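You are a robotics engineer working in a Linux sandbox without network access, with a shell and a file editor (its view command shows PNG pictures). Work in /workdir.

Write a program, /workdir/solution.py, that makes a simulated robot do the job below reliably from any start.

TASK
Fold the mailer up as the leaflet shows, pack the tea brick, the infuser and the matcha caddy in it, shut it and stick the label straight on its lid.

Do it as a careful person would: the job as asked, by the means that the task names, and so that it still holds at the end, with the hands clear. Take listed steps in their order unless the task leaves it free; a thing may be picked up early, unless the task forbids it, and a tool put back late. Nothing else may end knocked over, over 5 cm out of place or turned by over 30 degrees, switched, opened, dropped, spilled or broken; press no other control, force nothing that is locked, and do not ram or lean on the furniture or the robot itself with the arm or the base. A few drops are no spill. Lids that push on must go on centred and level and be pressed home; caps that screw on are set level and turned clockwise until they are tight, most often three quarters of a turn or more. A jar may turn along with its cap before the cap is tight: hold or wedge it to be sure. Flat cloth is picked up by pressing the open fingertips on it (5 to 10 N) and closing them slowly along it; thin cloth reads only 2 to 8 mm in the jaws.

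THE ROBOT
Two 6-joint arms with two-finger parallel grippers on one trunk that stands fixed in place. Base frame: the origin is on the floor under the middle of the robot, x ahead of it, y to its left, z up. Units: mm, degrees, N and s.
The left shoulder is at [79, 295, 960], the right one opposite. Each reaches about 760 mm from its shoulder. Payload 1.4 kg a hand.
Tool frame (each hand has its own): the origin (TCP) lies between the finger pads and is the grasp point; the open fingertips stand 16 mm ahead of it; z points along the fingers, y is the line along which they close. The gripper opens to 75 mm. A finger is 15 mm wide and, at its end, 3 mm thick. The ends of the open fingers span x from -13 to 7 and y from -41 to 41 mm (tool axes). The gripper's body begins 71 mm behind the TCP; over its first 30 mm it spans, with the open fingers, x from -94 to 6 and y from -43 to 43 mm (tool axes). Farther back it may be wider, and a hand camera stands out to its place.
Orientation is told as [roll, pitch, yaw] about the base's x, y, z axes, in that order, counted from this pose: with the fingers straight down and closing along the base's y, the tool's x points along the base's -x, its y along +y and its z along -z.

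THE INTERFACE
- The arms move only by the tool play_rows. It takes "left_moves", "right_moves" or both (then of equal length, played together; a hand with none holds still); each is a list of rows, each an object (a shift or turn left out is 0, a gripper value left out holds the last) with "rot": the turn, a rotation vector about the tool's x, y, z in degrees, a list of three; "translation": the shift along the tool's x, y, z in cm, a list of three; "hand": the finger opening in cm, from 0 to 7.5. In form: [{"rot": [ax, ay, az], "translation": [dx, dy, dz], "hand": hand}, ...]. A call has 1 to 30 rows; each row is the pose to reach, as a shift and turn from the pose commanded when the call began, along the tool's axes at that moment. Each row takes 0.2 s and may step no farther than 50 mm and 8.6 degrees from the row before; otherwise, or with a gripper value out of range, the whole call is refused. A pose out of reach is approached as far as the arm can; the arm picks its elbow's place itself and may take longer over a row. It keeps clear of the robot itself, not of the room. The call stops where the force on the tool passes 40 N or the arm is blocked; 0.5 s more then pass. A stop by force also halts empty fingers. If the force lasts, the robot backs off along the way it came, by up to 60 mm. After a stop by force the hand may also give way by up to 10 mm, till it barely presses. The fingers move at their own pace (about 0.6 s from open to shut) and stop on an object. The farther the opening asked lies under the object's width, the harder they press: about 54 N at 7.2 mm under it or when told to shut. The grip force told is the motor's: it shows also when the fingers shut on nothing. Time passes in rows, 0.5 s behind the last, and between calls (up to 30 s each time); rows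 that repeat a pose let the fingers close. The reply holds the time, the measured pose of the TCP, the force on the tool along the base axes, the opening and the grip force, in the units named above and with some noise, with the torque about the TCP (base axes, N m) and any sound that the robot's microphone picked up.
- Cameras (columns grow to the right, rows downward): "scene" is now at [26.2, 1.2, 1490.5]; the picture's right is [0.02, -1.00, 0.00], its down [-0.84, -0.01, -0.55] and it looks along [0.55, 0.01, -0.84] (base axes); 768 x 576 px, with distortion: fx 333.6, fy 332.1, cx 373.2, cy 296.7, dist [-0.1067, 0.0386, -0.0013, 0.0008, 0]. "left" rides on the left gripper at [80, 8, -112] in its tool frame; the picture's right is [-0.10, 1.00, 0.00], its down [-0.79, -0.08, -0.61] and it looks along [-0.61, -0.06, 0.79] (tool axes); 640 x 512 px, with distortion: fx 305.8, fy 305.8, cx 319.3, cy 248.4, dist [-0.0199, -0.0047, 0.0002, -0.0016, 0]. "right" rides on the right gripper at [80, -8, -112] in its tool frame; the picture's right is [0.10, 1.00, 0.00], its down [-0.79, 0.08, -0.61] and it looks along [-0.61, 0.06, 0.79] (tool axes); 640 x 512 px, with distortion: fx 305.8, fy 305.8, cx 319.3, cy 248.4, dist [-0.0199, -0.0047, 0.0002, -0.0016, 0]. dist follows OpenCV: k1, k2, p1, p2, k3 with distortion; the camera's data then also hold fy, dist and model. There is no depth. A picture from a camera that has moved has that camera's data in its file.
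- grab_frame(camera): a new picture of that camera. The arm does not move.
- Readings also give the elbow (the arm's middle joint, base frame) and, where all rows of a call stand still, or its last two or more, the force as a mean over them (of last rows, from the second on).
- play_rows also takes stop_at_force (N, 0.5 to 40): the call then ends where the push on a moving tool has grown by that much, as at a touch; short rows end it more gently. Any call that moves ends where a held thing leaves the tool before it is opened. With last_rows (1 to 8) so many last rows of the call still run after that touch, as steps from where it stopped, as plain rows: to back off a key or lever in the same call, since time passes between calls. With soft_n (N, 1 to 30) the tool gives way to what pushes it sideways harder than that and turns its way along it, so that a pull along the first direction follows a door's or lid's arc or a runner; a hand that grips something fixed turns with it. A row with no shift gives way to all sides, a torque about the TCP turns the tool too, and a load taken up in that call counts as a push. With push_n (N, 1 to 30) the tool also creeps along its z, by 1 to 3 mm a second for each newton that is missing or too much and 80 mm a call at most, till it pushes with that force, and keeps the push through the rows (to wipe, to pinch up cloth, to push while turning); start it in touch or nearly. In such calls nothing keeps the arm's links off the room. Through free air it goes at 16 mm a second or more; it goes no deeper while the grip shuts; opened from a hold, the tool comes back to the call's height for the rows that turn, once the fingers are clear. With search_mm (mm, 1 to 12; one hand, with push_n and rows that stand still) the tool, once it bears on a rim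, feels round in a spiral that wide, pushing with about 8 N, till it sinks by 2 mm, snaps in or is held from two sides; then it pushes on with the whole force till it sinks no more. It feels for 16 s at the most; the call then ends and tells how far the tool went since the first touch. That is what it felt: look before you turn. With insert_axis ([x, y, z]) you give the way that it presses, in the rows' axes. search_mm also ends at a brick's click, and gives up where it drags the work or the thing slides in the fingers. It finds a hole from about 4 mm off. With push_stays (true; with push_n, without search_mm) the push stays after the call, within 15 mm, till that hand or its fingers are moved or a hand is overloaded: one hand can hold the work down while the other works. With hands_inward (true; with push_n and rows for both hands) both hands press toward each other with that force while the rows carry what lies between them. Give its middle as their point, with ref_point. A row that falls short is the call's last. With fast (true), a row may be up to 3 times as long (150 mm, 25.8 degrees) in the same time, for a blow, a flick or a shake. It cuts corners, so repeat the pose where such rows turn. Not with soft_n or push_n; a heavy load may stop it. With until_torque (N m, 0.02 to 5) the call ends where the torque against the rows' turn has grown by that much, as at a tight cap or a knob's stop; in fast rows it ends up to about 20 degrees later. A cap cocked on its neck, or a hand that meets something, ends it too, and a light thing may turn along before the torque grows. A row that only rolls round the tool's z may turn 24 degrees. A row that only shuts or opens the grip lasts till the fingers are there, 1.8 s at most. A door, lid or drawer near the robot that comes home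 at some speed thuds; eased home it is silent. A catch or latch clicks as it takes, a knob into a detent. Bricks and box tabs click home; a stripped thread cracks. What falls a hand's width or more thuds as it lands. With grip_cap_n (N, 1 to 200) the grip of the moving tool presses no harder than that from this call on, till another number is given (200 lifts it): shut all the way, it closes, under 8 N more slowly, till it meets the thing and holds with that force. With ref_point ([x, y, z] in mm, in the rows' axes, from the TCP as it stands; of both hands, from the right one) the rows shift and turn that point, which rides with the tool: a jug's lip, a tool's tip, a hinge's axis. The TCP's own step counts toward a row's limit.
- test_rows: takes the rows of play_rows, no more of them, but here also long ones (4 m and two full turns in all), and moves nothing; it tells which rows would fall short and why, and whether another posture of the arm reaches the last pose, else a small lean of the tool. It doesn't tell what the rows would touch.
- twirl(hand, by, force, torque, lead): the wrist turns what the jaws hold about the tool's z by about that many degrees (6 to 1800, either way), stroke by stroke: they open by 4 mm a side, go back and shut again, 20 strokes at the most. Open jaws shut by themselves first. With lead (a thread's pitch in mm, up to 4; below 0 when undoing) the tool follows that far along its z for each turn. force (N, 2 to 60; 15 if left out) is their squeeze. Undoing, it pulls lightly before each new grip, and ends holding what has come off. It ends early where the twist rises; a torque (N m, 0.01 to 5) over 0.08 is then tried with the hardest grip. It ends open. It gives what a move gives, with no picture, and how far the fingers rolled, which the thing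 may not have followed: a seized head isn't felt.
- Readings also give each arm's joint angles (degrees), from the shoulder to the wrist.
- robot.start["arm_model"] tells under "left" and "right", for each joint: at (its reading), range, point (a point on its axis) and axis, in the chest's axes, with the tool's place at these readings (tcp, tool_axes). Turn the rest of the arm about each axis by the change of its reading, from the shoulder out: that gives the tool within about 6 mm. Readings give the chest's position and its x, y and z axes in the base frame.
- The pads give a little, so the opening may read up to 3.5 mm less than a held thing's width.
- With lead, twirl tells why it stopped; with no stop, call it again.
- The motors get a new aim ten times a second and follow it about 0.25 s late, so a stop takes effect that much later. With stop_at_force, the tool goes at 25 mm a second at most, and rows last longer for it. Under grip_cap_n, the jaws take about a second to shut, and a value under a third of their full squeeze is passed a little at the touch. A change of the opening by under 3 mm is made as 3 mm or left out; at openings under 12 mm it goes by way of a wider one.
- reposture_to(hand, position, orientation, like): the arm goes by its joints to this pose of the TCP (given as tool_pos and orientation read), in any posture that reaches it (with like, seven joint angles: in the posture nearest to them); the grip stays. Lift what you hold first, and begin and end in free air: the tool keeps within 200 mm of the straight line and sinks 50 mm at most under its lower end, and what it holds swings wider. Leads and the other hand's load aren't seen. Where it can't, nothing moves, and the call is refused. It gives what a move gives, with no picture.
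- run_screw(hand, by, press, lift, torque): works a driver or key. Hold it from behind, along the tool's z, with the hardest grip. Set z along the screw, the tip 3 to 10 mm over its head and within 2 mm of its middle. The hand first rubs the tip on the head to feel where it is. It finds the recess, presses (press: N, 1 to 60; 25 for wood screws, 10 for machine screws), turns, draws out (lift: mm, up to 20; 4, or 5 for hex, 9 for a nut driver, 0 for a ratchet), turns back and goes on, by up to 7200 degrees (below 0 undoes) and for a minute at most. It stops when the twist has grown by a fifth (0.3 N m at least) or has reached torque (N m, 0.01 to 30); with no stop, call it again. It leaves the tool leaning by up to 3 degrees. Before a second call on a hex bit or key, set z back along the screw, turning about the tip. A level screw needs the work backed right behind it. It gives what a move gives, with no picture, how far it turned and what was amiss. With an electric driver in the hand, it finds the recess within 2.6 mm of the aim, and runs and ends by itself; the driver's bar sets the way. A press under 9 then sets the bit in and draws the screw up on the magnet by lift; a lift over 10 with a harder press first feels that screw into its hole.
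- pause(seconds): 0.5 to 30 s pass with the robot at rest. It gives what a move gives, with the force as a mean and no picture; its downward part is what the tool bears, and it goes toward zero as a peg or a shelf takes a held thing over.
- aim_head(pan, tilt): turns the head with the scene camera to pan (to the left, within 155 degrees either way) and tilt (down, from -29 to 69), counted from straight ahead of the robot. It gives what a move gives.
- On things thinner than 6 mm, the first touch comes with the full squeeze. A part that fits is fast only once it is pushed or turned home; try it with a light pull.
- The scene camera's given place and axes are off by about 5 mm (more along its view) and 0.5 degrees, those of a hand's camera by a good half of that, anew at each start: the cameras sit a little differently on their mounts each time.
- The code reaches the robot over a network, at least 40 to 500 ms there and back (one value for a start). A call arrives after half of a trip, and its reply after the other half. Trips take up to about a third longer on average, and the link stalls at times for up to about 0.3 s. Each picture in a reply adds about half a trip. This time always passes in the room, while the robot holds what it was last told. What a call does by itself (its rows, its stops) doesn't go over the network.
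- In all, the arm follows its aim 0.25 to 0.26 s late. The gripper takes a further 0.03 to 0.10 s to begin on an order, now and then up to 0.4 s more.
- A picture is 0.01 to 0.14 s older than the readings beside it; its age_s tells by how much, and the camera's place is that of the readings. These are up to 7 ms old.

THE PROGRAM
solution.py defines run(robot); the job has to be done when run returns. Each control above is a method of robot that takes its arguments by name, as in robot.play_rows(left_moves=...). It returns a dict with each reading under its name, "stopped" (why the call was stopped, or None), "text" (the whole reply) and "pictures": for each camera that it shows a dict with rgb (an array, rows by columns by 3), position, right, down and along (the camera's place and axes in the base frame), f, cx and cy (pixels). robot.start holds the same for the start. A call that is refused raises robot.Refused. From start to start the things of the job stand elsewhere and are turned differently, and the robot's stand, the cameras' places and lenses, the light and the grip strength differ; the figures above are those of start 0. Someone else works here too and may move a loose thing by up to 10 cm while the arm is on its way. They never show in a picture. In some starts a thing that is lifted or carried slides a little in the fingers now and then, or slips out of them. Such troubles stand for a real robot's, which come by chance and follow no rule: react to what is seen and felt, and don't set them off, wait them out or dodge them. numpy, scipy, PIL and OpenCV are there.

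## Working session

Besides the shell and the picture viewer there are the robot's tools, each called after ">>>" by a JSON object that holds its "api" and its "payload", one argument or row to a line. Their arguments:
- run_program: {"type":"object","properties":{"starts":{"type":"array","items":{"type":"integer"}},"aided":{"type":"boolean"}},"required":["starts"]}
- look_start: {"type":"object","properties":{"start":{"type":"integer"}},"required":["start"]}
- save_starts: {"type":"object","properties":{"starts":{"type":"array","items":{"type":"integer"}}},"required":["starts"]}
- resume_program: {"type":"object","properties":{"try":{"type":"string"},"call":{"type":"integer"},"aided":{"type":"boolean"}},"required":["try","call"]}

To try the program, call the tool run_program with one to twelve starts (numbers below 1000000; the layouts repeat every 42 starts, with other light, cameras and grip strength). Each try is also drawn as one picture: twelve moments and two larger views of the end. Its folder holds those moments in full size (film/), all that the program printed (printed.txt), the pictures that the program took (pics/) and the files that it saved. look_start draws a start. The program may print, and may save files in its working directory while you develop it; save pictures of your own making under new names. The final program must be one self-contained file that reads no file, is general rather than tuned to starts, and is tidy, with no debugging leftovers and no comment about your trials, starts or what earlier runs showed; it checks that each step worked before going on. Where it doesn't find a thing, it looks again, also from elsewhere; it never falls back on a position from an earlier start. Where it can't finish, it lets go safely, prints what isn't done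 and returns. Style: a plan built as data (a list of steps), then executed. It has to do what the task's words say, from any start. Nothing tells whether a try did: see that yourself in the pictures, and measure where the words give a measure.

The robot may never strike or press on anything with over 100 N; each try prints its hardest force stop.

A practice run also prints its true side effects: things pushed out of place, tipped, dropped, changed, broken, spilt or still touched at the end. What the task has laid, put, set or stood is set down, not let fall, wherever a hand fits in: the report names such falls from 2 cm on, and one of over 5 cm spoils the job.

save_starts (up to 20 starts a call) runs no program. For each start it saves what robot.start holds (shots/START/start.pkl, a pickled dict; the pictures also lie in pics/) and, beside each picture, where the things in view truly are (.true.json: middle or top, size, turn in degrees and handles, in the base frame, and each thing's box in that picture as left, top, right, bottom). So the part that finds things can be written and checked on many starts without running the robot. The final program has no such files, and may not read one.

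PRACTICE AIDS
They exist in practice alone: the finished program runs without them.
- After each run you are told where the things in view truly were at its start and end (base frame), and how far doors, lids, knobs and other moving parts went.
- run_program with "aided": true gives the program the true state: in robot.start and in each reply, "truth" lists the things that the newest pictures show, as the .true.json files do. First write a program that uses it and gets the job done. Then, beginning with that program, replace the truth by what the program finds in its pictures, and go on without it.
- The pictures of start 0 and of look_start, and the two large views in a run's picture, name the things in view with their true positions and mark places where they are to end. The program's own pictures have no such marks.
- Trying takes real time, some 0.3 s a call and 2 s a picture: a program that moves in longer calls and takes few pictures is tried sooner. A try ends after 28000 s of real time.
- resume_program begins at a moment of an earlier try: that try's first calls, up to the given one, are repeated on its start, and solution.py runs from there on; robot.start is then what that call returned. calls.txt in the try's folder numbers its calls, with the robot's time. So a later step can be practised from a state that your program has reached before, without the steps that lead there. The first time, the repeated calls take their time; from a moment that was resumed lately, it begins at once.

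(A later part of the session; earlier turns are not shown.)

>>> {"api": "run_program", "payload": {
  "starts": [32,33,34,35,36,37,38,39,40,41],
  "aided": false
}}

```text
start 32: the program ran to its end; ended at 307 s after 139 calls; force stops 0; side effects: none; picture: runs/117_start32/film.png
truly, at the start (base frame, mm): mailer middle [425.0, -114.0, 741.0], turned -86.0 degrees; tea brick middle [490.0, 222.0, 755.0], turned 69.0 degrees; mailer inside top [429.0, -114.0, 743.0], turned -86.0 degrees; infuser middle [413.0, 253.0, 757.0], turned 65.0 degrees; matcha caddy middle [559.0, 180.0, 757.0], turned 65.0 degrees; label middle [414.0, -453.0, 815.0], turned -78.0 degrees; mailer right front ear middle [352.0, -234.0, 741.0], turned to -0.0 degrees (shut 90.0, open 0.0); mailer front wall middle [343.0, -120.0, 741.0], turned to 0.0 degrees (shut 90.0, open 0.0); mailer right outer wall middle [434.0, -235.0, 741.0], turned to -0.0 degrees (shut 90.0, open 0.0); mailer right wall top middle [436.0, -265.0, 741.0], turned to 0.0 degrees (shut 90.0, open 0.0); mailer right inner wall middle [438.0, -296.0, 741.0], turned to 0.0 degrees (shut 90.0, open 0.0); mailer right back ear middle [515.0, -222.0, 741.0], turned to 0.0 degrees (shut 90.0, open 0.0); mailer back wall middle [508.0, -108.0, 741.0], turned to -0.0 degrees (shut 90.0, open 0.0); mailer left front ear middle [336.0, -6.0, 741.0], turned to -0.0 degrees (shut 90.0, open 0.0); mailer left outer wall middle [417.0, 7.0, 741.0], turned to -0.0 degrees (shut 90.0, open 0.0); label feeder middle [453.0, -445.0, 777.0], turned -78.0 degrees
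truly, at the end (base frame, mm): mailer middle [420.0, -110.0, 742.0], turned -70.0 degrees; tea brick middle [490.0, 222.0, 755.0], turned 69.0 degrees; mailer inside top [424.0, -109.0, 743.0], turned -70.0 degrees; infuser middle [413.0, 253.0, 757.0], turned 65.0 degrees; matcha caddy middle [559.0, 180.0, 757.0], turned 65.0 degrees; label middle [414.0, -453.0, 815.0], turned -78.0 degrees; mailer left inner wall middle [358.0, 61.0, 742.0], turned to 0.0 degrees (shut 90.0, open 0.0); mailer right front ear middle [383.0, -246.0, 742.0], turned to 0.0 degrees (shut 90.0, open 0.0); mailer left wall top middle [368.0, 32.0, 742.0], turned to 0.1 degrees (shut 90.0, open 0.0); mailer right inner wall middle [483.0, -282.0, 742.0], turned to -0.0 degrees (shut 90.0, open 0.0); label feeder middle [453.0, -445.0, 777.0], turned -78.0 degrees; mailer left back ear middle [458.0, 25.0, 742.0], turned to 0.0 degrees (shut 90.0, open 0.0); mailer right wall top middle [472.0, -253.0, 742.0], turned to 0.0 degrees (shut 90.0, open 0.0); mailer left outer wall middle [379.0, 3.0, 742.0], turned to 0.1 degrees (shut 90.0, open 0.0); mailer right outer wall middle [462.0, -224.0, 742.0], turned to 0.0 degrees (shut 90.0, open 0.0); order tray middle [484.0, 220.0, 744.0], turned 65.0 degrees
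truly, parts that move: mailer right front ear turns from 90 (shut) to 0 (open) degrees: -0 at the start, -0 to 0.1 on the way, 0 at the end; mailer front wall turns from 90 (shut) to 0 (open) degrees: 0 at the start, 0 to 1.2 on the way, 1 at the end; mailer right outer wall turns from 90 (shut) to 0 (open) degrees: -0 at the start, -0 to 0.1 on the way, 0 at the end; mailer right wall top turns from 90 (shut) to 0 (open) degrees: 0 at the start, 0 to 0.1 on the way, 0 at the end; mailer right inner wall turns from 90 (shut) to 0 (open) degrees: 0 at the start, 0 to 0 on the way, -0 at the end; mailer right back ear turns from 90 (shut) to 0 (open) degrees: 0 at the start, 0 to 0 on the way, 0 at the end; mailer back wall turns from 90 (shut) to 0 (open) degrees: -0 at the start, -0 to -0 on the way, -0 at the end; mailer left front ear turns from 90 (shut) to 0 (open) degrees: -0 at the start, -0 to -0 on the way, 0 at the end
Trouble trying to prise the front wall off the table: the left hand cannot reach [349. -99. 760.]
Trouble trying to prise the front wall off the table: the left hand cannot reach [ 348. -103.  761.]
Trouble trying to prise the front wall off the table: the left hand cannot reach [ 348. -104.  761.]
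Trouble trying to prise the front wall off the table: the left hand cannot reach [ 346. -106.  761.]
Trouble trying to prise the front wall off the table: the left hand cannot reach [ 345. -105.  761.]
Not done: prise the front wall off the table; lift the lid off the table; fold the front wall up; fold the back wall up; roll the left wall over its ears; roll the right wall over its ears; lean the lid back; pack the tea brick; pack the infuser; pack the matcha caddy; fold the right wing; fold the left wing; fold the tuck flap; lead the wings inside the walls; lead the tuck flap behind the front wall; press the lid home; stick the label on

start 33: the program ran to its end; ended at 817 s after 358 calls; force stops 0; side effects: none; picture: runs/117_start33/film.png
truly, at the start (base frame, mm): mailer middle [353.0, 136.0, 741.0], turned -118.0 degrees; tea brick middle [418.0, 462.0, 755.0], turned -73.0 degrees; mailer inside top [357.0, 135.0, 743.0], turned -118.0 degrees; infuser middle [498.0, 484.0, 757.0], turned -77.0 degrees; matcha caddy middle [338.0, 452.0, 757.0], turned -77.0 degrees; label middle [385.0, -203.0, 815.0], turned -120.0 degrees; mailer right outer wall middle [297.0, 29.0, 741.0], turned to -0.0 degrees (shut 90.0, open 0.0); mailer right wall top middle [283.0, 2.0, 741.0], turned to 0.0 degrees (shut 90.0, open 0.0); mailer right front ear middle [228.0, 73.0, 741.0], turned to -0.0 degrees (shut 90.0, open 0.0); mailer right inner wall middle [268.0, -25.0, 741.0], turned to 0.0 degrees (shut 90.0, open 0.0); mailer right back ear middle [372.0, -3.0, 741.0], turned to 0.0 degrees (shut 90.0, open 0.0); mailer front wall middle [280.0, 175.0, 741.0], turned to 0.0 degrees (shut 90.0, open 0.0); mailer back wall middle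 [427.0, 98.0, 741.0], turned to -0.0 degrees (shut 90.0, open 0.0); mailer right lid wing middle [452.0, -31.0, 741.0], turned to 0.0 degrees (shut 90.0, open 0.0); mailer lid middle [499.0, 60.0, 741.0], turned to -0.0 degrees (shut 90.0, open 0.0); mailer left front ear middle [334.0, 276.0, 741.0], turned to -0.0 degrees (shut 90.0, open 0.0)
truly, at the end (base frame, mm): mailer middle [385.0, 54.0, 741.0], turned -90.0 degrees; label middle [384.0, 34.0, 796.0], turned -90.0 degrees; label feeder middle [419.0, -223.0, 777.0], turned -120.0 degrees; mailer left wall top middle [385.0, 145.0, 797.0], turned to 81.0 degrees (shut 90.0, open 0.0); mailer right wall top middle [385.0, -36.0, 797.0], turned to 80.7 degrees (shut 90.0, open 0.0); mailer left outer wall middle [385.0, 148.0, 769.0], turned to 89.6 degrees (shut 90.0, open 0.0); mailer left inner wall middle [385.0, 141.0, 771.0], turned to 98.1 degrees (shut 90.0, open 0.0); mailer right outer wall middle [385.0, -39.0, 769.0], turned to 89.6 degrees (shut 90.0, open 0.0); mailer right inner wall middle [385.0, -32.0, 771.0], turned to 98.5 degrees (shut 90.0, open 0.0); mailer lid middle [386.0, 54.0, 794.0], turned to 91.5 degrees (shut 90.0, open 0.0); mailer back wall middle [440.0, 54.0, 769.0], turned to 91.0 degrees (shut 90.0, open 0.0); mailer front wall middle [329.0, 54.0, 769.0], turned to 89.4 degrees (shut 90.0, open 0.0); order tray middle [423.0, 467.0, 744.0], turned -77.0 degrees; mailer leaflet middle [785.0, 66.0, 873.0], turned -91.0 degrees
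truly, parts that move: mailer right outer wall turns from 90 (shut) to 0 (open) degrees: -0 at the start, -0.1 to 90.3 on the way, 89.6 at the end; mailer right wall top turns from 90 (shut) to 0 (open) degrees: 0 at the start, 0 to 98.4 on the way, 80.7 at the end; mailer right front ear turns from 90 (shut) to 0 (open) degrees: -0 at the start, -6.2 to 154.6 on the way, 89.5 at the end; mailer right inner wall turns from 90 (shut) to 0 (open) degrees: 0 at the start, 0 to 111.1 on the way, 98.5 at the end; mailer right back ear turns from 90 (shut) to 0 (open) degrees: 0 at the start, -72 to 155.4 on the way, 89.5 at the end; mailer front wall turns from 90 (shut) to 0 (open) degrees: 0 at the start, 0 to 138.3 on the way, 89.4 at the end; mailer back wall turns from 90 (shut) to 0 (open) degrees: -0 at the start, -0.9 to 160.4 on the way, 91 at the end; mailer right lid wing turns from 90 (shut) to 0 (open) degrees: 0 at the start, 0 to 161.9 on the way, 94.7 at the end
The mailer is packed, shut and labelled.

start 34: the program ran to its end; ended at 701 s after 344 calls; force stops 0; side effects: none; picture: runs/117_start34/film.png
truly, at the start (base frame, mm): mailer middle [388.0, -29.0, 741.0], turned -96.0 degrees; tea brick middle [488.0, 333.0, 755.0], turned -98.0 degrees; mailer inside top [392.0, -29.0, 743.0], turned -96.0 degrees; infuser middle [570.0, 320.0, 757.0], turned -102.0 degrees; matcha caddy middle [411.0, 359.0, 757.0], turned -102.0 degrees; label middle [422.0, -292.0, 815.0], turned -109.0 degrees; mailer right front ear middle [295.0, -133.0, 741.0], turned to -0.0 degrees (shut 90.0, open 0.0); mailer front wall middle [306.0, -20.0, 741.0], turned to 0.0 degrees (shut 90.0, open 0.0); mailer right outer wall middle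 [375.0, -149.0, 741.0], turned to -0.0 degrees (shut 90.0, open 0.0); mailer right wall top middle [372.0, -180.0, 741.0], turned to 0.0 degrees (shut 90.0, open 0.0); mailer right inner wall middle [369.0, -210.0, 741.0], turned to 0.0 degrees (shut 90.0, open 0.0); mailer left front ear middle [319.0, 94.0, 741.0], turned to -0.0 degrees (shut 90.0, open 0.0); mailer right back ear middle [457.0, -151.0, 741.0], turned to 0.0 degrees (shut 90.0, open 0.0); mailer back wall middle [471.0, -38.0, 741.0], turned to -0.0 degrees (shut 90.0, open 0.0); mailer left outer wall middle [401.0, 92.0, 741.0], turned to -0.0 degrees (shut 90.0, open 0.0); mailer left wall top middle [405.0, 122.0, 741.0], turned to 0.0 degrees (shut 90.0, open 0.0)
truly, at the end (base frame, mm): mailer middle [389.0, 31.0, 741.0], turned -90.0 degrees; label middle [390.0, 12.0, 796.0], turned -90.0 degrees; mailer left wall top middle [389.0, 122.0, 797.0], turned to 80.8 degrees (shut 90.0, open 0.0); mailer right wall top middle [390.0, -59.0, 797.0], turned to 80.3 degrees (shut 90.0, open 0.0); mailer left outer wall middle [389.0, 125.0, 769.0], turned to 89.6 degrees (shut 90.0, open 0.0); mailer left inner wall middle [389.0, 118.0, 771.0], turned to 98.3 degrees (shut 90.0, open 0.0); mailer right outer wall middle [390.0, -62.0, 769.0], turned to 89.6 degrees (shut 90.0, open 0.0); mailer right inner wall middle [390.0, -55.0, 771.0], turned to 98.9 degrees (shut 90.0, open 0.0); label feeder middle [460.0, -305.0, 777.0], turned -109.0 degrees; order tray middle [493.0, 336.0, 744.0], turned -102.0 degrees; mailer lid middle [390.0, 31.0, 794.0], turned to 91.5 degrees (shut 90.0, open 0.0); mailer back wall middle [444.0, 32.0, 769.0], turned to 91.0 degrees (shut 90.0, open 0.0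); mailer front wall middle [334.0, 31.0, 769.0], turned to 89.4 degrees (shut 90.0, open 0.0)
truly, parts that move: mailer right front ear turns from 90 (shut) to 0 (open) degrees: -0 at the start, -4.5 to 154.6 on the way, 89.5 at the end; mailer front wall turns from 90 (shut) to 0 (open) degrees: 0 at the start, 0 to 137.4 on the way, 89.4 at the end; mailer right outer wall turns from 90 (shut) to 0 (open) degrees: -0 at the start, -0.1 to 90.3 on the way, 89.6 at the end; mailer right wall top turns from 90 (shut) to 0 (open) degrees: 0 at the start, 0 to 98.4 on the way, 80.3 at the end; mailer right inner wall turns from 90 (shut) to 0 (open) degrees: 0 at the start, 0 to 111 on the way, 98.9 at the end; mailer left front ear turns from 90 (shut) to 0 (open) degrees: -0 at the start, -4.6 to 154.1 on the way, 89.5 at the end; mailer right back ear turns from 90 (shut) to 0 (open) degrees: 0 at the start, -73.1 to 158.6 on the way, 89.5 at the end; mailer back wall turns from 90 (shut) to 0 (open) degrees: -0 at the start, -0.7 to 160.8 on the way, 91 at the end
The mailer is packed, shut and labelled.

start 35: the program ran to its end; ended at 809 s after 358 calls; force stops 0; side effects: none; picture: runs/117_start35/film.png
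truly, at the start (base frame, mm): mailer middle [404.0, 41.0, 741.0], turned -64.0 degrees; tea brick middle [481.0, 405.0, 755.0], turned 76.0 degrees; mailer inside top [408.0, 43.0, 743.0], turned -64.0 degrees; infuser middle [401.0, 428.0, 757.0], turned 72.0 degrees; matcha caddy middle [554.0, 372.0, 757.0], turned 72.0 degrees; label middle [420.0, -269.0, 815.0], turned -94.0 degrees; mailer left inner wall middle [324.0, 204.0, 741.0], turned to 0.0 degrees (shut 90.0, open 0.0); mailer left wall top middle [337.0, 177.0, 741.0], turned to 0.0 degrees (shut 90.0, open 0.0); order tray middle [475.0, 403.0, 744.0], turned 72.0 degrees; label feeder middle [460.0, -272.0, 777.0], turned -94.0 degrees; mailer left back ear middle [427.0, 179.0, 741.0], turned to 0.0 degrees (shut 90.0, open 0.0); mailer left outer wall middle [351.0, 149.0, 741.0], turned to -0.0 degrees (shut 90.0, open 0.0); mailer left lid wing middle [508.0, 205.0, 741.0], turned to 0.0 degrees (shut 90.0, open 0.0); mailer left front ear middle [281.0, 107.0, 741.0], turned to -0.0 degrees (shut 90.0, open 0.0); mailer back wall middle [479.0, 77.0, 741.0], turned to -0.0 degrees (shut 90.0, open 0.0); mailer lid middle [552.0, 113.0, 741.0], turned to -0.0 degrees (shut 90.0, open 0.0)
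truly, at the end (base frame, mm): mailer middle [390.0, 26.0, 741.0], turned -93.0 degrees; label middle [390.0, 7.0, 796.0], turned -93.0 degrees; mailer left wall top middle [394.0, 116.0, 797.0], turned to 81.5 degrees (shut 90.0, open 0.0); mailer right wall top middle [385.0, -64.0, 797.0], turned to 80.0 degrees (shut 90.0, open 0.0); label feeder middle [460.0, -272.0, 777.0], turned -94.0 degrees; mailer left outer wall middle [394.0, 119.0, 769.0], turned to 89.5 degrees (shut 90.0, open 0.0); mailer left inner wall middle [394.0, 112.0, 770.0], turned to 97.7 degrees (shut 90.0, open 0.0); mailer right outer wall middle [385.0, -68.0, 769.0], turned to 89.6 degrees (shut 90.0, open 0.0); mailer right inner wall middle [385.0, -61.0, 771.0], turned to 99.1 degrees (shut 90.0, open 0.0); mailer lid middle [390.0, 26.0, 794.0], turned to 91.5 degrees (shut 90.0, open 0.0); order tray middle [475.0, 403.0, 744.0], turned 72.0 degrees; mailer front wall middle [334.0, 28.0, 769.0], turned to 89.4 degrees (shut 90.0, open 0.0); mailer back wall middle [445.0, 23.0, 769.0], turned to 91.0 degrees (shut 90.0, open 0.0); mailer leaflet middle [800.0, 103.0, 873.0], turned -85.0 degrees
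truly, parts that move: mailer left inner wall turns from 90 (shut) to 0 (open) degrees: 0 at the start, 0 to 111.6 on the way, 97.7 at the end; mailer left wall top turns from 90 (shut) to 0 (open) degrees: 0 at the start, 0 to 98.2 on the way, 81.5 at the end; mailer left back ear turns from 90 (shut) to 0 (open) degrees: 0 at the start, -69 to 156.2 on the way, 89.5 at the end; mailer left outer wall turns from 90 (shut) to 0 (open) degrees: -0 at the start, -0 to 90 on the way, 89.5 at the end; mailer left lid wing turns from 90 (shut) to 0 (open) degrees: 0 at the start, 0 to 160.8 on the way, 94.2 at the end; mailer left front ear turns from 90 (shut) to 0 (open) degrees: -0 at the start, -12.5 to 153.9 on the way, 89.5 at the end; mailer back wall turns from 90 (shut) to 0 (open) degrees: -0 at the start, -0.8 to 159.6 on the way, 91 at the end; mailer lid turns from 90 (shut) to 0 (open) degrees: -0 at the start, -39 to 91.5 on the way, 91.5 at the end
The mailer is packed, shut and labelled.

start 36: the program ran to its end; ended at 764 s after 355 calls; force stops 0; side effects: none; picture: runs/117_start36/film.png
truly, at the start (base frame, mm): mailer middle [373.0, -31.0, 741.0], turned -102.0 degrees; tea brick middle [444.0, 294.0, 755.0], turned -66.0 degrees; mailer inside top [377.0, -32.0, 743.0], turned -102.0 degrees; infuser middle [520.0, 325.0, 757.0], turned -70.0 degrees; matcha caddy middle [365.0, 275.0, 757.0], turned -70.0 degrees; label middle [433.0, -355.0, 815.0], turned -119.0 degrees; mailer right front ear middle [270.0, -126.0, 741.0], turned to -0.0 degrees (shut 90.0, open 0.0); mailer right outer wall middle [348.0, -149.0, 741.0], turned to -0.0 degrees (shut 90.0, open 0.0); mailer front wall middle [292.0, -14.0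, 741.0], turned to 0.0 degrees (shut 90.0, open 0.0); mailer right wall top middle [342.0, -179.0, 741.0], turned to 0.0 degrees (shut 90.0, open 0.0); mailer right inner wall middle [336.0, -209.0, 741.0], turned to 0.0 degrees (shut 90.0, open 0.0); mailer right back ear middle [430.0, -159.0, 741.0], turned to 0.0 degrees (shut 90.0, open 0.0); mailer back wall middle [454.0, -48.0, 741.0], turned to -0.0 degrees (shut 90.0, open 0.0); mailer left front ear middle [317.0, 98.0, 741.0], turned to -0.0 degrees (shut 90.0, open 0.0); mailer left outer wall middle [398.0, 88.0, 741.0], turned to -0.0 degrees (shut 90.0, open 0.0); mailer right lid wing middle [514.0, -165.0, 741.0], turned to 0.0 degrees (shut 90.0, open 0.0)
truly, at the end (base frame, mm): mailer middle [391.0, -7.0, 741.0], turned -90.0 degrees; label middle [391.0, -25.0, 796.0], turned -90.0 degrees; mailer left wall top middle [391.0, 83.0, 797.0], turned to 81.7 degrees (shut 90.0, open 0.0); mailer right wall top middle [391.0, -97.0, 797.0], turned to 80.6 degrees (shut 90.0, open 0.0); mailer right outer wall middle [391.0, -100.0, 769.0], turned to 89.6 degrees (shut 90.0, open 0.0); mailer left outer wall middle [391.0, 87.0, 769.0], turned to 89.5 degrees (shut 90.0, open 0.0); mailer right inner wall middle [391.0, -93.0, 771.0], turned to 98.6 degrees (shut 90.0, open 0.0); mailer left inner wall middle [391.0, 80.0, 770.0], turned to 97.5 degrees (shut 90.0, open 0.0); order tray middle [447.0, 299.0, 744.0], turned -70.0 degrees; label feeder middle [467.0, -374.0, 777.0], turned -119.0 degrees; mailer lid middle [392.0, -7.0, 794.0], turned to 91.5 degrees (shut 90.0, open 0.0); mailer back wall middle [446.0, -7.0, 769.0], turned to 91.0 degrees (shut 90.0, open 0.0); mailer front wall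 middle [335.0, -7.0, 769.0], turned to 89.4 degrees (shut 90.0, open 0.0)
truly, parts that move: mailer right front ear turns from 90 (shut) to 0 (open) degrees: -0 at the start, -13.5 to 154.8 on the way, 89.5 at the end; mailer right outer wall turns from 90 (shut) to 0 (open) degrees: -0 at the start, -0.1 to 90.3 on the way, 89.6 at the end; mailer front wall turns from 90 (shut) to 0 (open) degrees: 0 at the start, 0 to 141.5 on the way, 89.4 at the end; mailer right wall top turns from 90 (shut) to 0 (open) degrees: 0 at the start, 0 to 98.5 on the way, 80.6 at the end; mailer right inner wall turns from 90 (shut) to 0 (open) degrees: 0 at the start, 0 to 111.2 on the way, 98.6 at the end; mailer right back ear turns from 90 (shut) to 0 (open) degrees: 0 at the start, -70.4 to 157.9 on the way, 89.5 at the end; mailer back wall turns from 90 (shut) to 0 (open) degrees: -0 at the start, -0.7 to 160 on the way, 91 at the end; mailer left front ear turns from 90 (shut) to 0 (open) degrees: -0 at the start, -13.5 to 153.7 on the way, 89.5 at the end
The mailer is packed, shut and labelled.

start 37: the program ran to its end; ended at 857 s after 391 calls; force stops 1, the hardest at 40 N; side effects: none; picture: runs/117_start37/film.png
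truly, at the start (base frame, mm): mailer middle [447.0, -76.0, 741.0], turned -65.0 degrees; tea brick middle [486.0, 314.0, 755.0], turned -99.0 degrees; mailer inside top [451.0, -74.0, 743.0], turned -65.0 degrees; infuser middle [568.0, 299.0, 757.0], turned -103.0 degrees; matcha caddy middle [410.0, 341.0, 757.0], turned -103.0 degrees; label middle [462.0, -391.0, 815.0], turned -75.0 degrees; mailer front wall middle [372.0, -111.0, 741.0], turned to 0.0 degrees (shut 90.0, open 0.0); mailer left front ear middle [325.0, -7.0, 741.0], turned to -0.0 degrees (shut 90.0, open 0.0); mailer right front ear middle [422.0, -214.0, 741.0], turned to -0.0 degrees (shut 90.0, open 0.0); mailer left outer wall middle [396.0, 34.0, 741.0], turned to -0.0 degrees (shut 90.0, open 0.0); mailer right outer wall middle [498.0, -185.0, 741.0], turned to -0.0 degrees (shut 90.0, open 0.0); mailer left wall top middle [383.0, 62.0, 741.0], turned to 0.0 degrees (shut 90.0, open 0.0); mailer right wall top middle [512.0, -213.0, 741.0], turned to 0.0 degrees (shut 90.0, open 0.0); mailer left inner wall middle [370.0, 89.0, 741.0], turned to 0.0 degrees (shut 90.0, open 0.0); mailer back wall middle [523.0, -41.0, 741.0], turned to -0.0 degrees (shut 90.0, open 0.0); mailer right inner wall middle [524.0, -241.0, 741.0], turned to 0.0 degrees (shut 90.0, open 0.0)
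truly, at the end (base frame, mm): mailer middle [389.0, 13.0, 741.0], turned -88.0 degrees; label middle [390.0, -12.0, 796.0], turned -88.0 degrees; mailer left wall top middle [386.0, 103.0, 797.0], turned to 80.7 degrees (shut 90.0, open 0.0); mailer right wall top middle [392.0, -77.0, 797.0], turned to 80.9 degrees (shut 90.0, open 0.0); mailer left outer wall middle [386.0, 106.0, 769.0], turned to 89.6 degrees (shut 90.0, open 0.0); mailer left inner wall middle [386.0, 99.0, 771.0], turned to 98.5 degrees (shut 90.0, open 0.0); mailer right outer wall middle [392.0, -81.0, 769.0], turned to 89.6 degrees (shut 90.0, open 0.0); mailer right inner wall middle [392.0, -74.0, 771.0], turned to 98.2 degrees (shut 90.0, open 0.0); order tray middle [492.0, 317.0, 744.0], turned -103.0 degrees; mailer lid middle [390.0, 13.0, 794.0], turned to 91.5 degrees (shut 90.0, open 0.0); mailer back wall middle [444.0, 15.0, 769.0], turned to 91.0 degrees (shut 90.0, open 0.0); label feeder middle [500.0, -381.0, 777.0], turned -75.0 degrees; mailer front wall middle [333.0, 11.0, 769.0], turned to 89.4 degrees (shut 90.0, open 0.0)
truly, parts that move: mailer front wall turns from 90 (shut) to 0 (open) degrees: 0 at the start, 0 to 139.5 on the way, 89.4 at the end; mailer left front ear turns from 90 (shut) to 0 (open) degrees: -0 at the start, -9.9 to 153.3 on the way, 89.5 at the end; mailer right front ear turns from 90 (shut) to 0 (open) degrees: -0 at the start, -9.9 to 155.2 on the way, 89.5 at the end; mailer left outer wall turns from 90 (shut) to 0 (open) degrees: -0 at the start, -0 to 90.1 on the way, 89.6 at the end; mailer right outer wall turns from 90 (shut) to 0 (open) degrees: -0 at the start, -0.1 to 90.3 on the way, 89.6 at the end; mailer left wall top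 turns from 90 (shut) to 0 (open) degrees: 0 at the start, 0 to 97.9 on the way, 80.7 at the end; mailer right wall top turns from 90 (shut) to 0 (open) degrees: 0 at the start, 0 to 98.3 on the way, 80.9 at the end; mailer left inner wall turns from 90 (shut) to 0 (open) degrees: 0 at the start, 0 to 109.1 on the way, 98.5 at the end
Trouble trying to fold the front wall up: stopped in row 2 (right hand): the force on the tool passed its limit at 40 N (the readings are from after the stop); the commanded pose is now the measured one
The mailer is packed, shut and labelled.

start 38: the program ran to its end; ended at 709 s after 353 calls; force stops 0; side effects: none; picture: runs/117_start38/film.png
truly, at the start (base frame, mm): mailer middle [344.0, -2.0, 741.0], turned -94.0 degrees; tea brick middle [378.0, 348.0, 755.0], turned -95.0 degrees; mailer inside top [348.0, -3.0, 743.0], turned -94.0 degrees; infuser middle [460.0, 339.0, 757.0], turned -99.0 degrees; matcha caddy middle [300.0, 370.0, 757.0], turned -99.0 degrees; label middle [348.0, -330.0, 815.0], turned -75.0 degrees; order tray middle [383.0, 351.0, 744.0], turned -99.0 degrees; mailer front wall middle [262.0, 4.0, 741.0], turned to 0.0 degrees (shut 90.0, open 0.0); mailer right front ear middle [254.0, -110.0, 741.0], turned to -0.0 degrees (shut 90.0, open 0.0); mailer right outer wall middle [335.0, -123.0, 741.0], turned to -0.0 degrees (shut 90.0, open 0.0); mailer right wall top middle [333.0, -154.0, 741.0], turned to 0.0 degrees (shut 90.0, open 0.0); mailer right inner wall middle [331.0, -184.0, 741.0], turned to 0.0 degrees (shut 90.0, open 0.0); mailer left inner wall middle [358.0, 179.0, 741.0], turned to 0.0 degrees (shut 90.0, open 0.0); mailer back wall middle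 [427.0, -9.0, 741.0], turned to -0.0 degrees (shut 90.0, open 0.0); mailer right back ear middle [417.0, -123.0, 741.0], turned to 0.0 degrees (shut 90.0, open 0.0); mailer left front ear middle [272.0, 118.0, 741.0], turned to -0.0 degrees (shut 90.0, open 0.0)
truly, at the end (base frame, mm): mailer middle [381.0, 29.0, 741.0], turned -89.0 degrees; label middle [382.0, 8.0, 796.0], turned -89.0 degrees; mailer left wall top middle [380.0, 119.0, 797.0], turned to 80.4 degrees (shut 90.0, open 0.0); mailer right wall top middle [382.0, -61.0, 797.0], turned to 80.5 degrees (shut 90.0, open 0.0); mailer left outer wall middle [380.0, 123.0, 769.0], turned to 89.6 degrees (shut 90.0, open 0.0); mailer right outer wall middle [383.0, -64.0, 769.0], turned to 89.6 degrees (shut 90.0, open 0.0); mailer left inner wall middle [380.0, 116.0, 771.0], turned to 98.7 degrees (shut 90.0, open 0.0); mailer right inner wall middle [382.0, -57.0, 771.0], turned to 98.6 degrees (shut 90.0, open 0.0); label feeder middle [387.0, -320.0, 777.0], turned -75.0 degrees; order tray middle [383.0, 351.0, 744.0], turned -99.0 degrees; mailer lid middle [382.0, 29.0, 794.0], turned to 91.5 degrees (shut 90.0, open 0.0); mailer back wall middle [436.0, 30.0, 769.0], turned to 91.0 degrees (shut 90.0, open 0.0); mailer front wall middle [325.0, 28.0, 769.0], turned to 89.4 degrees (shut 90.0, open 0.0); mailer leaflet middle [786.0, 37.0, 873.0], turned -83.0 degrees
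truly, parts that move: mailer front wall turns from 90 (shut) to 0 (open) degrees: 0 at the start, 0 to 136.8 on the way, 89.4 at the end; mailer right front ear turns from 90 (shut) to 0 (open) degrees: -0 at the start, -3.4 to 153.8 on the way, 89.5 at the end; mailer right outer wall turns from 90 (shut) to 0 (open) degrees: -0 at the start, -0.1 to 90.1 on the way, 89.6 at the end; mailer right wall top turns from 90 (shut) to 0 (open) degrees: 0 at the start, 0 to 98.3 on the way, 80.5 at the end; mailer right inner wall turns from 90 (shut) to 0 (open) degrees: 0 at the start, 0 to 113.4 on the way, 98.6 at the end; mailer left inner wall turns from 90 (shut) to 0 (open) degrees: 0 at the start, 0 to 112.6 on the way, 98.7 at the end; mailer back wall turns from 90 (shut) to 0 (open) degrees: -0 at the start, -0.8 to 159.8 on the way, 91 at the end; mailer right back ear turns from 90 (shut) to 0 (open) degrees: 0 at the start, -69.1 to 157 on the way, 89.5 at the end
Trouble trying to prise the front wall off the table: stopped in row 11 (left hand): the held thing left the tool; the commanded pose is now the measured one
The mailer is packed, shut and labelled.

start 39: the program ran to its end; ended at 824 s after 369 calls; force stops 0; side effects: none; picture: runs/117_start39/film.png
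truly, at the start (base frame, mm): mailer middle [391.0, -56.0, 741.0], turned -112.0 degrees; tea brick middle [421.0, 270.0, 755.0], turned -91.0 degrees; mailer inside top [395.0, -58.0, 743.0], turned -112.0 degrees; infuser middle [504.0, 267.0, 757.0], turned -95.0 degrees; matcha caddy middle [342.0, 286.0, 757.0], turned -95.0 degrees; label middle [449.0, -361.0, 815.0], turned -88.0 degrees; mailer left front ear middle [358.0, 80.0, 741.0], turned to -0.0 degrees (shut 90.0, open 0.0); mailer left inner wall middle [459.0, 113.0, 741.0], turned to 0.0 degrees (shut 90.0, open 0.0); mailer left wall top middle [447.0, 85.0, 741.0], turned to 0.0 degrees (shut 90.0, open 0.0); order tray middle [426.0, 274.0, 744.0], turned -95.0 degrees; mailer right front ear middle [273.0, -132.0, 741.0], turned to -0.0 degrees (shut 90.0, open 0.0); mailer left outer wall middle [436.0, 56.0, 741.0], turned to -0.0 degrees (shut 90.0, open 0.0); mailer right outer wall middle [346.0, -168.0, 741.0], turned to -0.0 degrees (shut 90.0, open 0.0); mailer right wall top middle [335.0, -197.0, 741.0], turned to 0.0 degrees (shut 90.0, open 0.0); mailer front wall middle [314.0, -25.0, 741.0], turned to 0.0 degrees (shut 90.0, open 0.0); mailer right inner wall middle [324.0, -225.0, 741.0], turned to 0.0 degrees (shut 90.0, open 0.0)
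truly, at the end (base frame, mm): mailer middle [383.0, -27.0, 741.0], turned -89.0 degrees; label middle [383.0, -50.0, 796.0], turned -89.0 degrees; mailer left wall top middle [381.0, 63.0, 797.0], turned to 80.1 degrees (shut 90.0, open 0.0); mailer right wall top middle [385.0, -117.0, 797.0], turned to 80.7 degrees (shut 90.0, open 0.0); mailer left outer wall middle [381.0, 66.0, 769.0], turned to 89.6 degrees (shut 90.0, open 0.0); mailer right outer wall middle [385.0, -121.0, 769.0], turned to 89.6 degrees (shut 90.0, open 0.0); mailer left inner wall middle [381.0, 59.0, 771.0], turned to 99.0 degrees (shut 90.0, open 0.0); mailer right inner wall middle [385.0, -114.0, 771.0], turned to 98.5 degrees (shut 90.0, open 0.0); order tray middle [426.0, 274.0, 744.0], turned -95.0 degrees; label feeder middle [489.0, -359.0, 777.0], turned -88.0 degrees; mailer lid middle [384.0, -27.0, 794.0], turned to 91.5 degrees (shut 90.0, open 0.0); mailer back wall middle [438.0, -26.0, 769.0], turned to 91.0 degrees (shut 90.0, open 0.0); mailer front wall middle [327.0, -28.0, 769.0], turned to 89.4 degrees (shut 90.0, open 0.0)
truly, parts that move: mailer left front ear turns from 90 (shut) to 0 (open) degrees: -0 at the start, -3.8 to 153.8 on the way, 89.5 at the end; mailer left inner wall turns from 90 (shut) to 0 (open) degrees: 0 at the start, 0 to 113.5 on the way, 99 at the end; mailer left wall top turns from 90 (shut) to 0 (open) degrees: 0 at the start, 0 to 98.1 on the way, 80.1 at the end; mailer right front ear turns from 90 (shut) to 0 (open) degrees: -0 at the start, -3.8 to 155.1 on the way, 89.5 at the end; mailer left outer wall turns from 90 (shut) to 0 (open) degrees: -0 at the start, -0 to 90.2 on the way, 89.6 at the end; mailer right outer wall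 turns from 90 (shut) to 0 (open) degrees: -0 at the start, -0.1 to 90 on the way, 89.6 at the end; mailer right wall top turns from 90 (shut) to 0 (open) degrees: 0 at the start, 0 to 98.4 on the way, 80.7 at the end; mailer front wall turns from 90 (shut) to 0 (open) degrees: 0 at the start, 0 to 136.9 on the way, 89.4 at the end
The mailer is packed, shut and labelled.

start 40: the program ran to its end; ended at 719 s after 351 calls; force stops 0; side effects: none; picture: runs/117_start40/film.png
truly, at the start (base frame, mm): mailer middle [304.0, -18.0, 741.0], turned -92.0 degrees; tea brick middle [351.0, 347.0, 755.0], turned -66.0 degrees; mailer inside top [308.0, -18.0, 743.0], turned -92.0 degrees; infuser middle [428.0, 378.0, 757.0], turned -70.0 degrees; matcha caddy middle [272.0, 328.0, 757.0], turned -70.0 degrees; label middle [299.0, -367.0, 815.0], turned -69.0 degrees; mailer front wall middle [221.0, -15.0, 741.0], turned to 0.0 degrees (shut 90.0, open 0.0); order tray middle [354.0, 352.0, 744.0], turned -70.0 degrees; mailer left inner wall middle [311.0, 164.0, 741.0], turned to 0.0 degrees (shut 90.0, open 0.0); mailer back wall middle [387.0, -21.0, 741.0], turned to -0.0 degrees (shut 90.0, open 0.0); mailer right front ear middle [218.0, -129.0, 741.0], turned to -0.0 degrees (shut 90.0, open 0.0); mailer right outer wall middle [300.0, -139.0, 741.0], turned to -0.0 degrees (shut 90.0, open 0.0); mailer left front ear middle [227.0, 99.0, 741.0], turned to -0.0 degrees (shut 90.0, open 0.0); mailer left outer wall middle [308.0, 103.0, 741.0], turned to -0.0 degrees (shut 90.0, open 0.0); mailer left wall top middle [310.0, 134.0, 741.0], turned to 0.0 degrees (shut 90.0, open 0.0); mailer right wall top middle [299.0, -170.0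, 741.0], turned to 0.0 degrees (shut 90.0, open 0.0)
truly, at the end (base frame, mm): mailer middle [389.0, 23.0, 741.0], turned -91.0 degrees; label middle [393.0, 6.0, 796.0], turned -88.0 degrees; mailer left wall top middle [390.0, 113.0, 797.0], turned to 81.2 degrees (shut 90.0, open 0.0); mailer right wall top middle [387.0, -67.0, 797.0], turned to 80.3 degrees (shut 90.0, open 0.0); mailer left outer wall middle [390.0, 117.0, 769.0], turned to 89.6 degrees (shut 90.0, open 0.0); mailer right outer wall middle [387.0, -70.0, 769.0], turned to 89.6 degrees (shut 90.0, open 0.0); mailer left inner wall middle [390.0, 110.0, 771.0], turned to 98.0 degrees (shut 90.0, open 0.0); mailer right inner wall middle [387.0, -63.0, 771.0], turned to 98.8 degrees (shut 90.0, open 0.0); order tray middle [354.0, 352.0, 744.0], turned -70.0 degrees; label feeder middle [336.0, -353.0, 777.0], turned -69.0 degrees; mailer lid middle [389.0, 23.0, 794.0], turned to 91.5 degrees (shut 90.0, open 0.0); mailer back wall middle [444.0, 22.0, 769.0], turned to 91.0 degrees (shut 90.0, open 0.0); mailer front wall middle [333.0, 24.0, 769.0], turned to 89.4 degrees (shut 90.0, open 0.0); mailer leaflet middle [736.0, -3.0, 873.0], turned -86.0 degrees
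truly, parts that move: mailer front wall turns from 90 (shut) to 0 (open) degrees: 0 at the start, 0 to 137.5 on the way, 89.4 at the end; mailer left inner wall turns from 90 (shut) to 0 (open) degrees: 0 at the start, 0 to 111.2 on the way, 98 at the end; mailer back wall turns from 90 (shut) to 0 (open) degrees: -0 at the start, -0.5 to 160.8 on the way, 91 at the end; mailer right front ear turns from 90 (shut) to 0 (open) degrees: -0 at the start, -4.9 to 154.1 on the way, 89.5 at the end; mailer right outer wall turns from 90 (shut) to 0 (open) degrees: -0 at the start, -0.1 to 90.1 on the way, 89.6 at the end; mailer left front ear turns from 90 (shut) to 0 (open) degrees: -0 at the start, -4.9 to 154 on the way, 89.5 at the end; mailer left outer wall turns from 90 (shut) to 0 (open) degrees: -0 at the start, -0 to 90 on the way, 89.6 at the end; mailer left wall top turns from 90 (shut) to 0 (open) degrees: 0 at the start, 0 to 98.2 on the way, 81.2 at the end
The mailer is packed, shut and labelled.

start 41: the program ran to its end; ended at 805 s after 362 calls; force stops 0; side effects: none; picture: runs/117_start41/film.png
truly, at the start (base frame, mm): mailer middle [288.0, 34.0, 741.0], turned -117.0 degrees; tea brick middle [381.0, 393.0, 755.0], turned -70.0 degrees; mailer inside top [291.0, 32.0, 743.0], turned -117.0 degrees; infuser middle [460.0, 420.0, 757.0], turned -74.0 degrees; matcha caddy middle [302.0, 379.0, 757.0], turned -74.0 degrees; label middle [317.0, -268.0, 815.0], turned -86.0 degrees; mailer right outer wall middle [233.0, -74.0, 741.0], turned to -0.0 degrees (shut 90.0, open 0.0); mailer back wall middle [362.0, -4.0, 741.0], turned to -0.0 degrees (shut 90.0, open 0.0); mailer right back ear middle [309.0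, -105.0, 741.0], turned to 0.0 degrees (shut 90.0, open 0.0); mailer front wall middle [214.0, 71.0, 741.0], turned to 0.0 degrees (shut 90.0, open 0.0); mailer right wall top middle [219.0, -102.0, 741.0], turned to 0.0 degrees (shut 90.0, open 0.0); mailer right front ear middle [163.0, -31.0, 741.0], turned to -0.0 degrees (shut 90.0, open 0.0); mailer right inner wall middle [206.0, -129.0, 741.0], turned to 0.0 degrees (shut 90.0, open 0.0); mailer lid middle [435.0, -41.0, 741.0], turned to -0.0 degrees (shut 90.0, open 0.0); mailer left outer wall middle [343.0, 142.0, 741.0], turned to -0.0 degrees (shut 90.0, open 0.0); mailer right lid wing middle [389.0, -132.0, 741.0], turned to 0.0 degrees (shut 90.0, open 0.0)
truly, at the end (base frame, mm): mailer middle [396.0, 27.0, 741.0], turned -89.0 degrees; label middle [397.0, 4.0, 796.0], turned -90.0 degrees; label feeder middle [357.0, -265.0, 777.0], turned -86.0 degrees; mailer left wall top middle [395.0, 117.0, 797.0], turned to 81.0 degrees (shut 90.0, open 0.0); mailer right wall top middle [397.0, -63.0, 797.0], turned to 81.3 degrees (shut 90.0, open 0.0); mailer left outer wall middle [395.0, 120.0, 769.0], turned to 89.6 degrees (shut 90.0, open 0.0); mailer left inner wall middle [395.0, 113.0, 771.0], turned to 98.1 degrees (shut 90.0, open 0.0); mailer right outer wall middle [397.0, -67.0, 769.0], turned to 89.6 degrees (shut 90.0, open 0.0); mailer right inner wall middle [397.0, -60.0, 771.0], turned to 97.9 degrees (shut 90.0, open 0.0); order tray middle [385.0, 398.0, 744.0], turned -74.0 degrees; mailer lid middle [397.0, 27.0, 794.0], turned to 91.5 degrees (shut 90.0, open 0.0); mailer back wall middle [451.0, 28.0, 769.0], turned to 91.0 degrees (shut 90.0, open 0.0); mailer front wall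 middle [340.0, 26.0, 769.0], turned to 89.4 degrees (shut 90.0, open 0.0); mailer leaflet middle [747.0, 63.0, 873.0], turned -90.0 degrees
truly, parts that move: mailer right outer wall turns from 90 (shut) to 0 (open) degrees: -0 at the start, -0.1 to 90 on the way, 89.6 at the end; mailer back wall turns from 90 (shut) to 0 (open) degrees: -0 at the start, -0.6 to 160.7 on the way, 91 at the end; mailer right back ear turns from 90 (shut) to 0 (open) degrees: 0 at the start, -73 to 158.9 on the way, 89.5 at the end; mailer front wall turns from 90 (shut) to 0 (open) degrees: 0 at the start, 0 to 137.9 on the way, 89.4 at the end; mailer right wall top turns from 90 (shut) to 0 (open) degrees: 0 at the start, 0 to 98.4 on the way, 81.3 at the end; mailer right front ear turns from 90 (shut) to 0 (open) degrees: -0 at the start, -6.7 to 154.9 on the way, 89.5 at the end; mailer right inner wall turns from 90 (shut) to 0 (open) degrees: 0 at the start, 0 to 104.1 on the way, 97.9 at the end; mailer lid turns from 90 (shut) to 0 (open) degrees: -0 at the start, -37.8 to 91.5 on the way, 91.5 at the end
The mailer is packed, shut and labelled.
```

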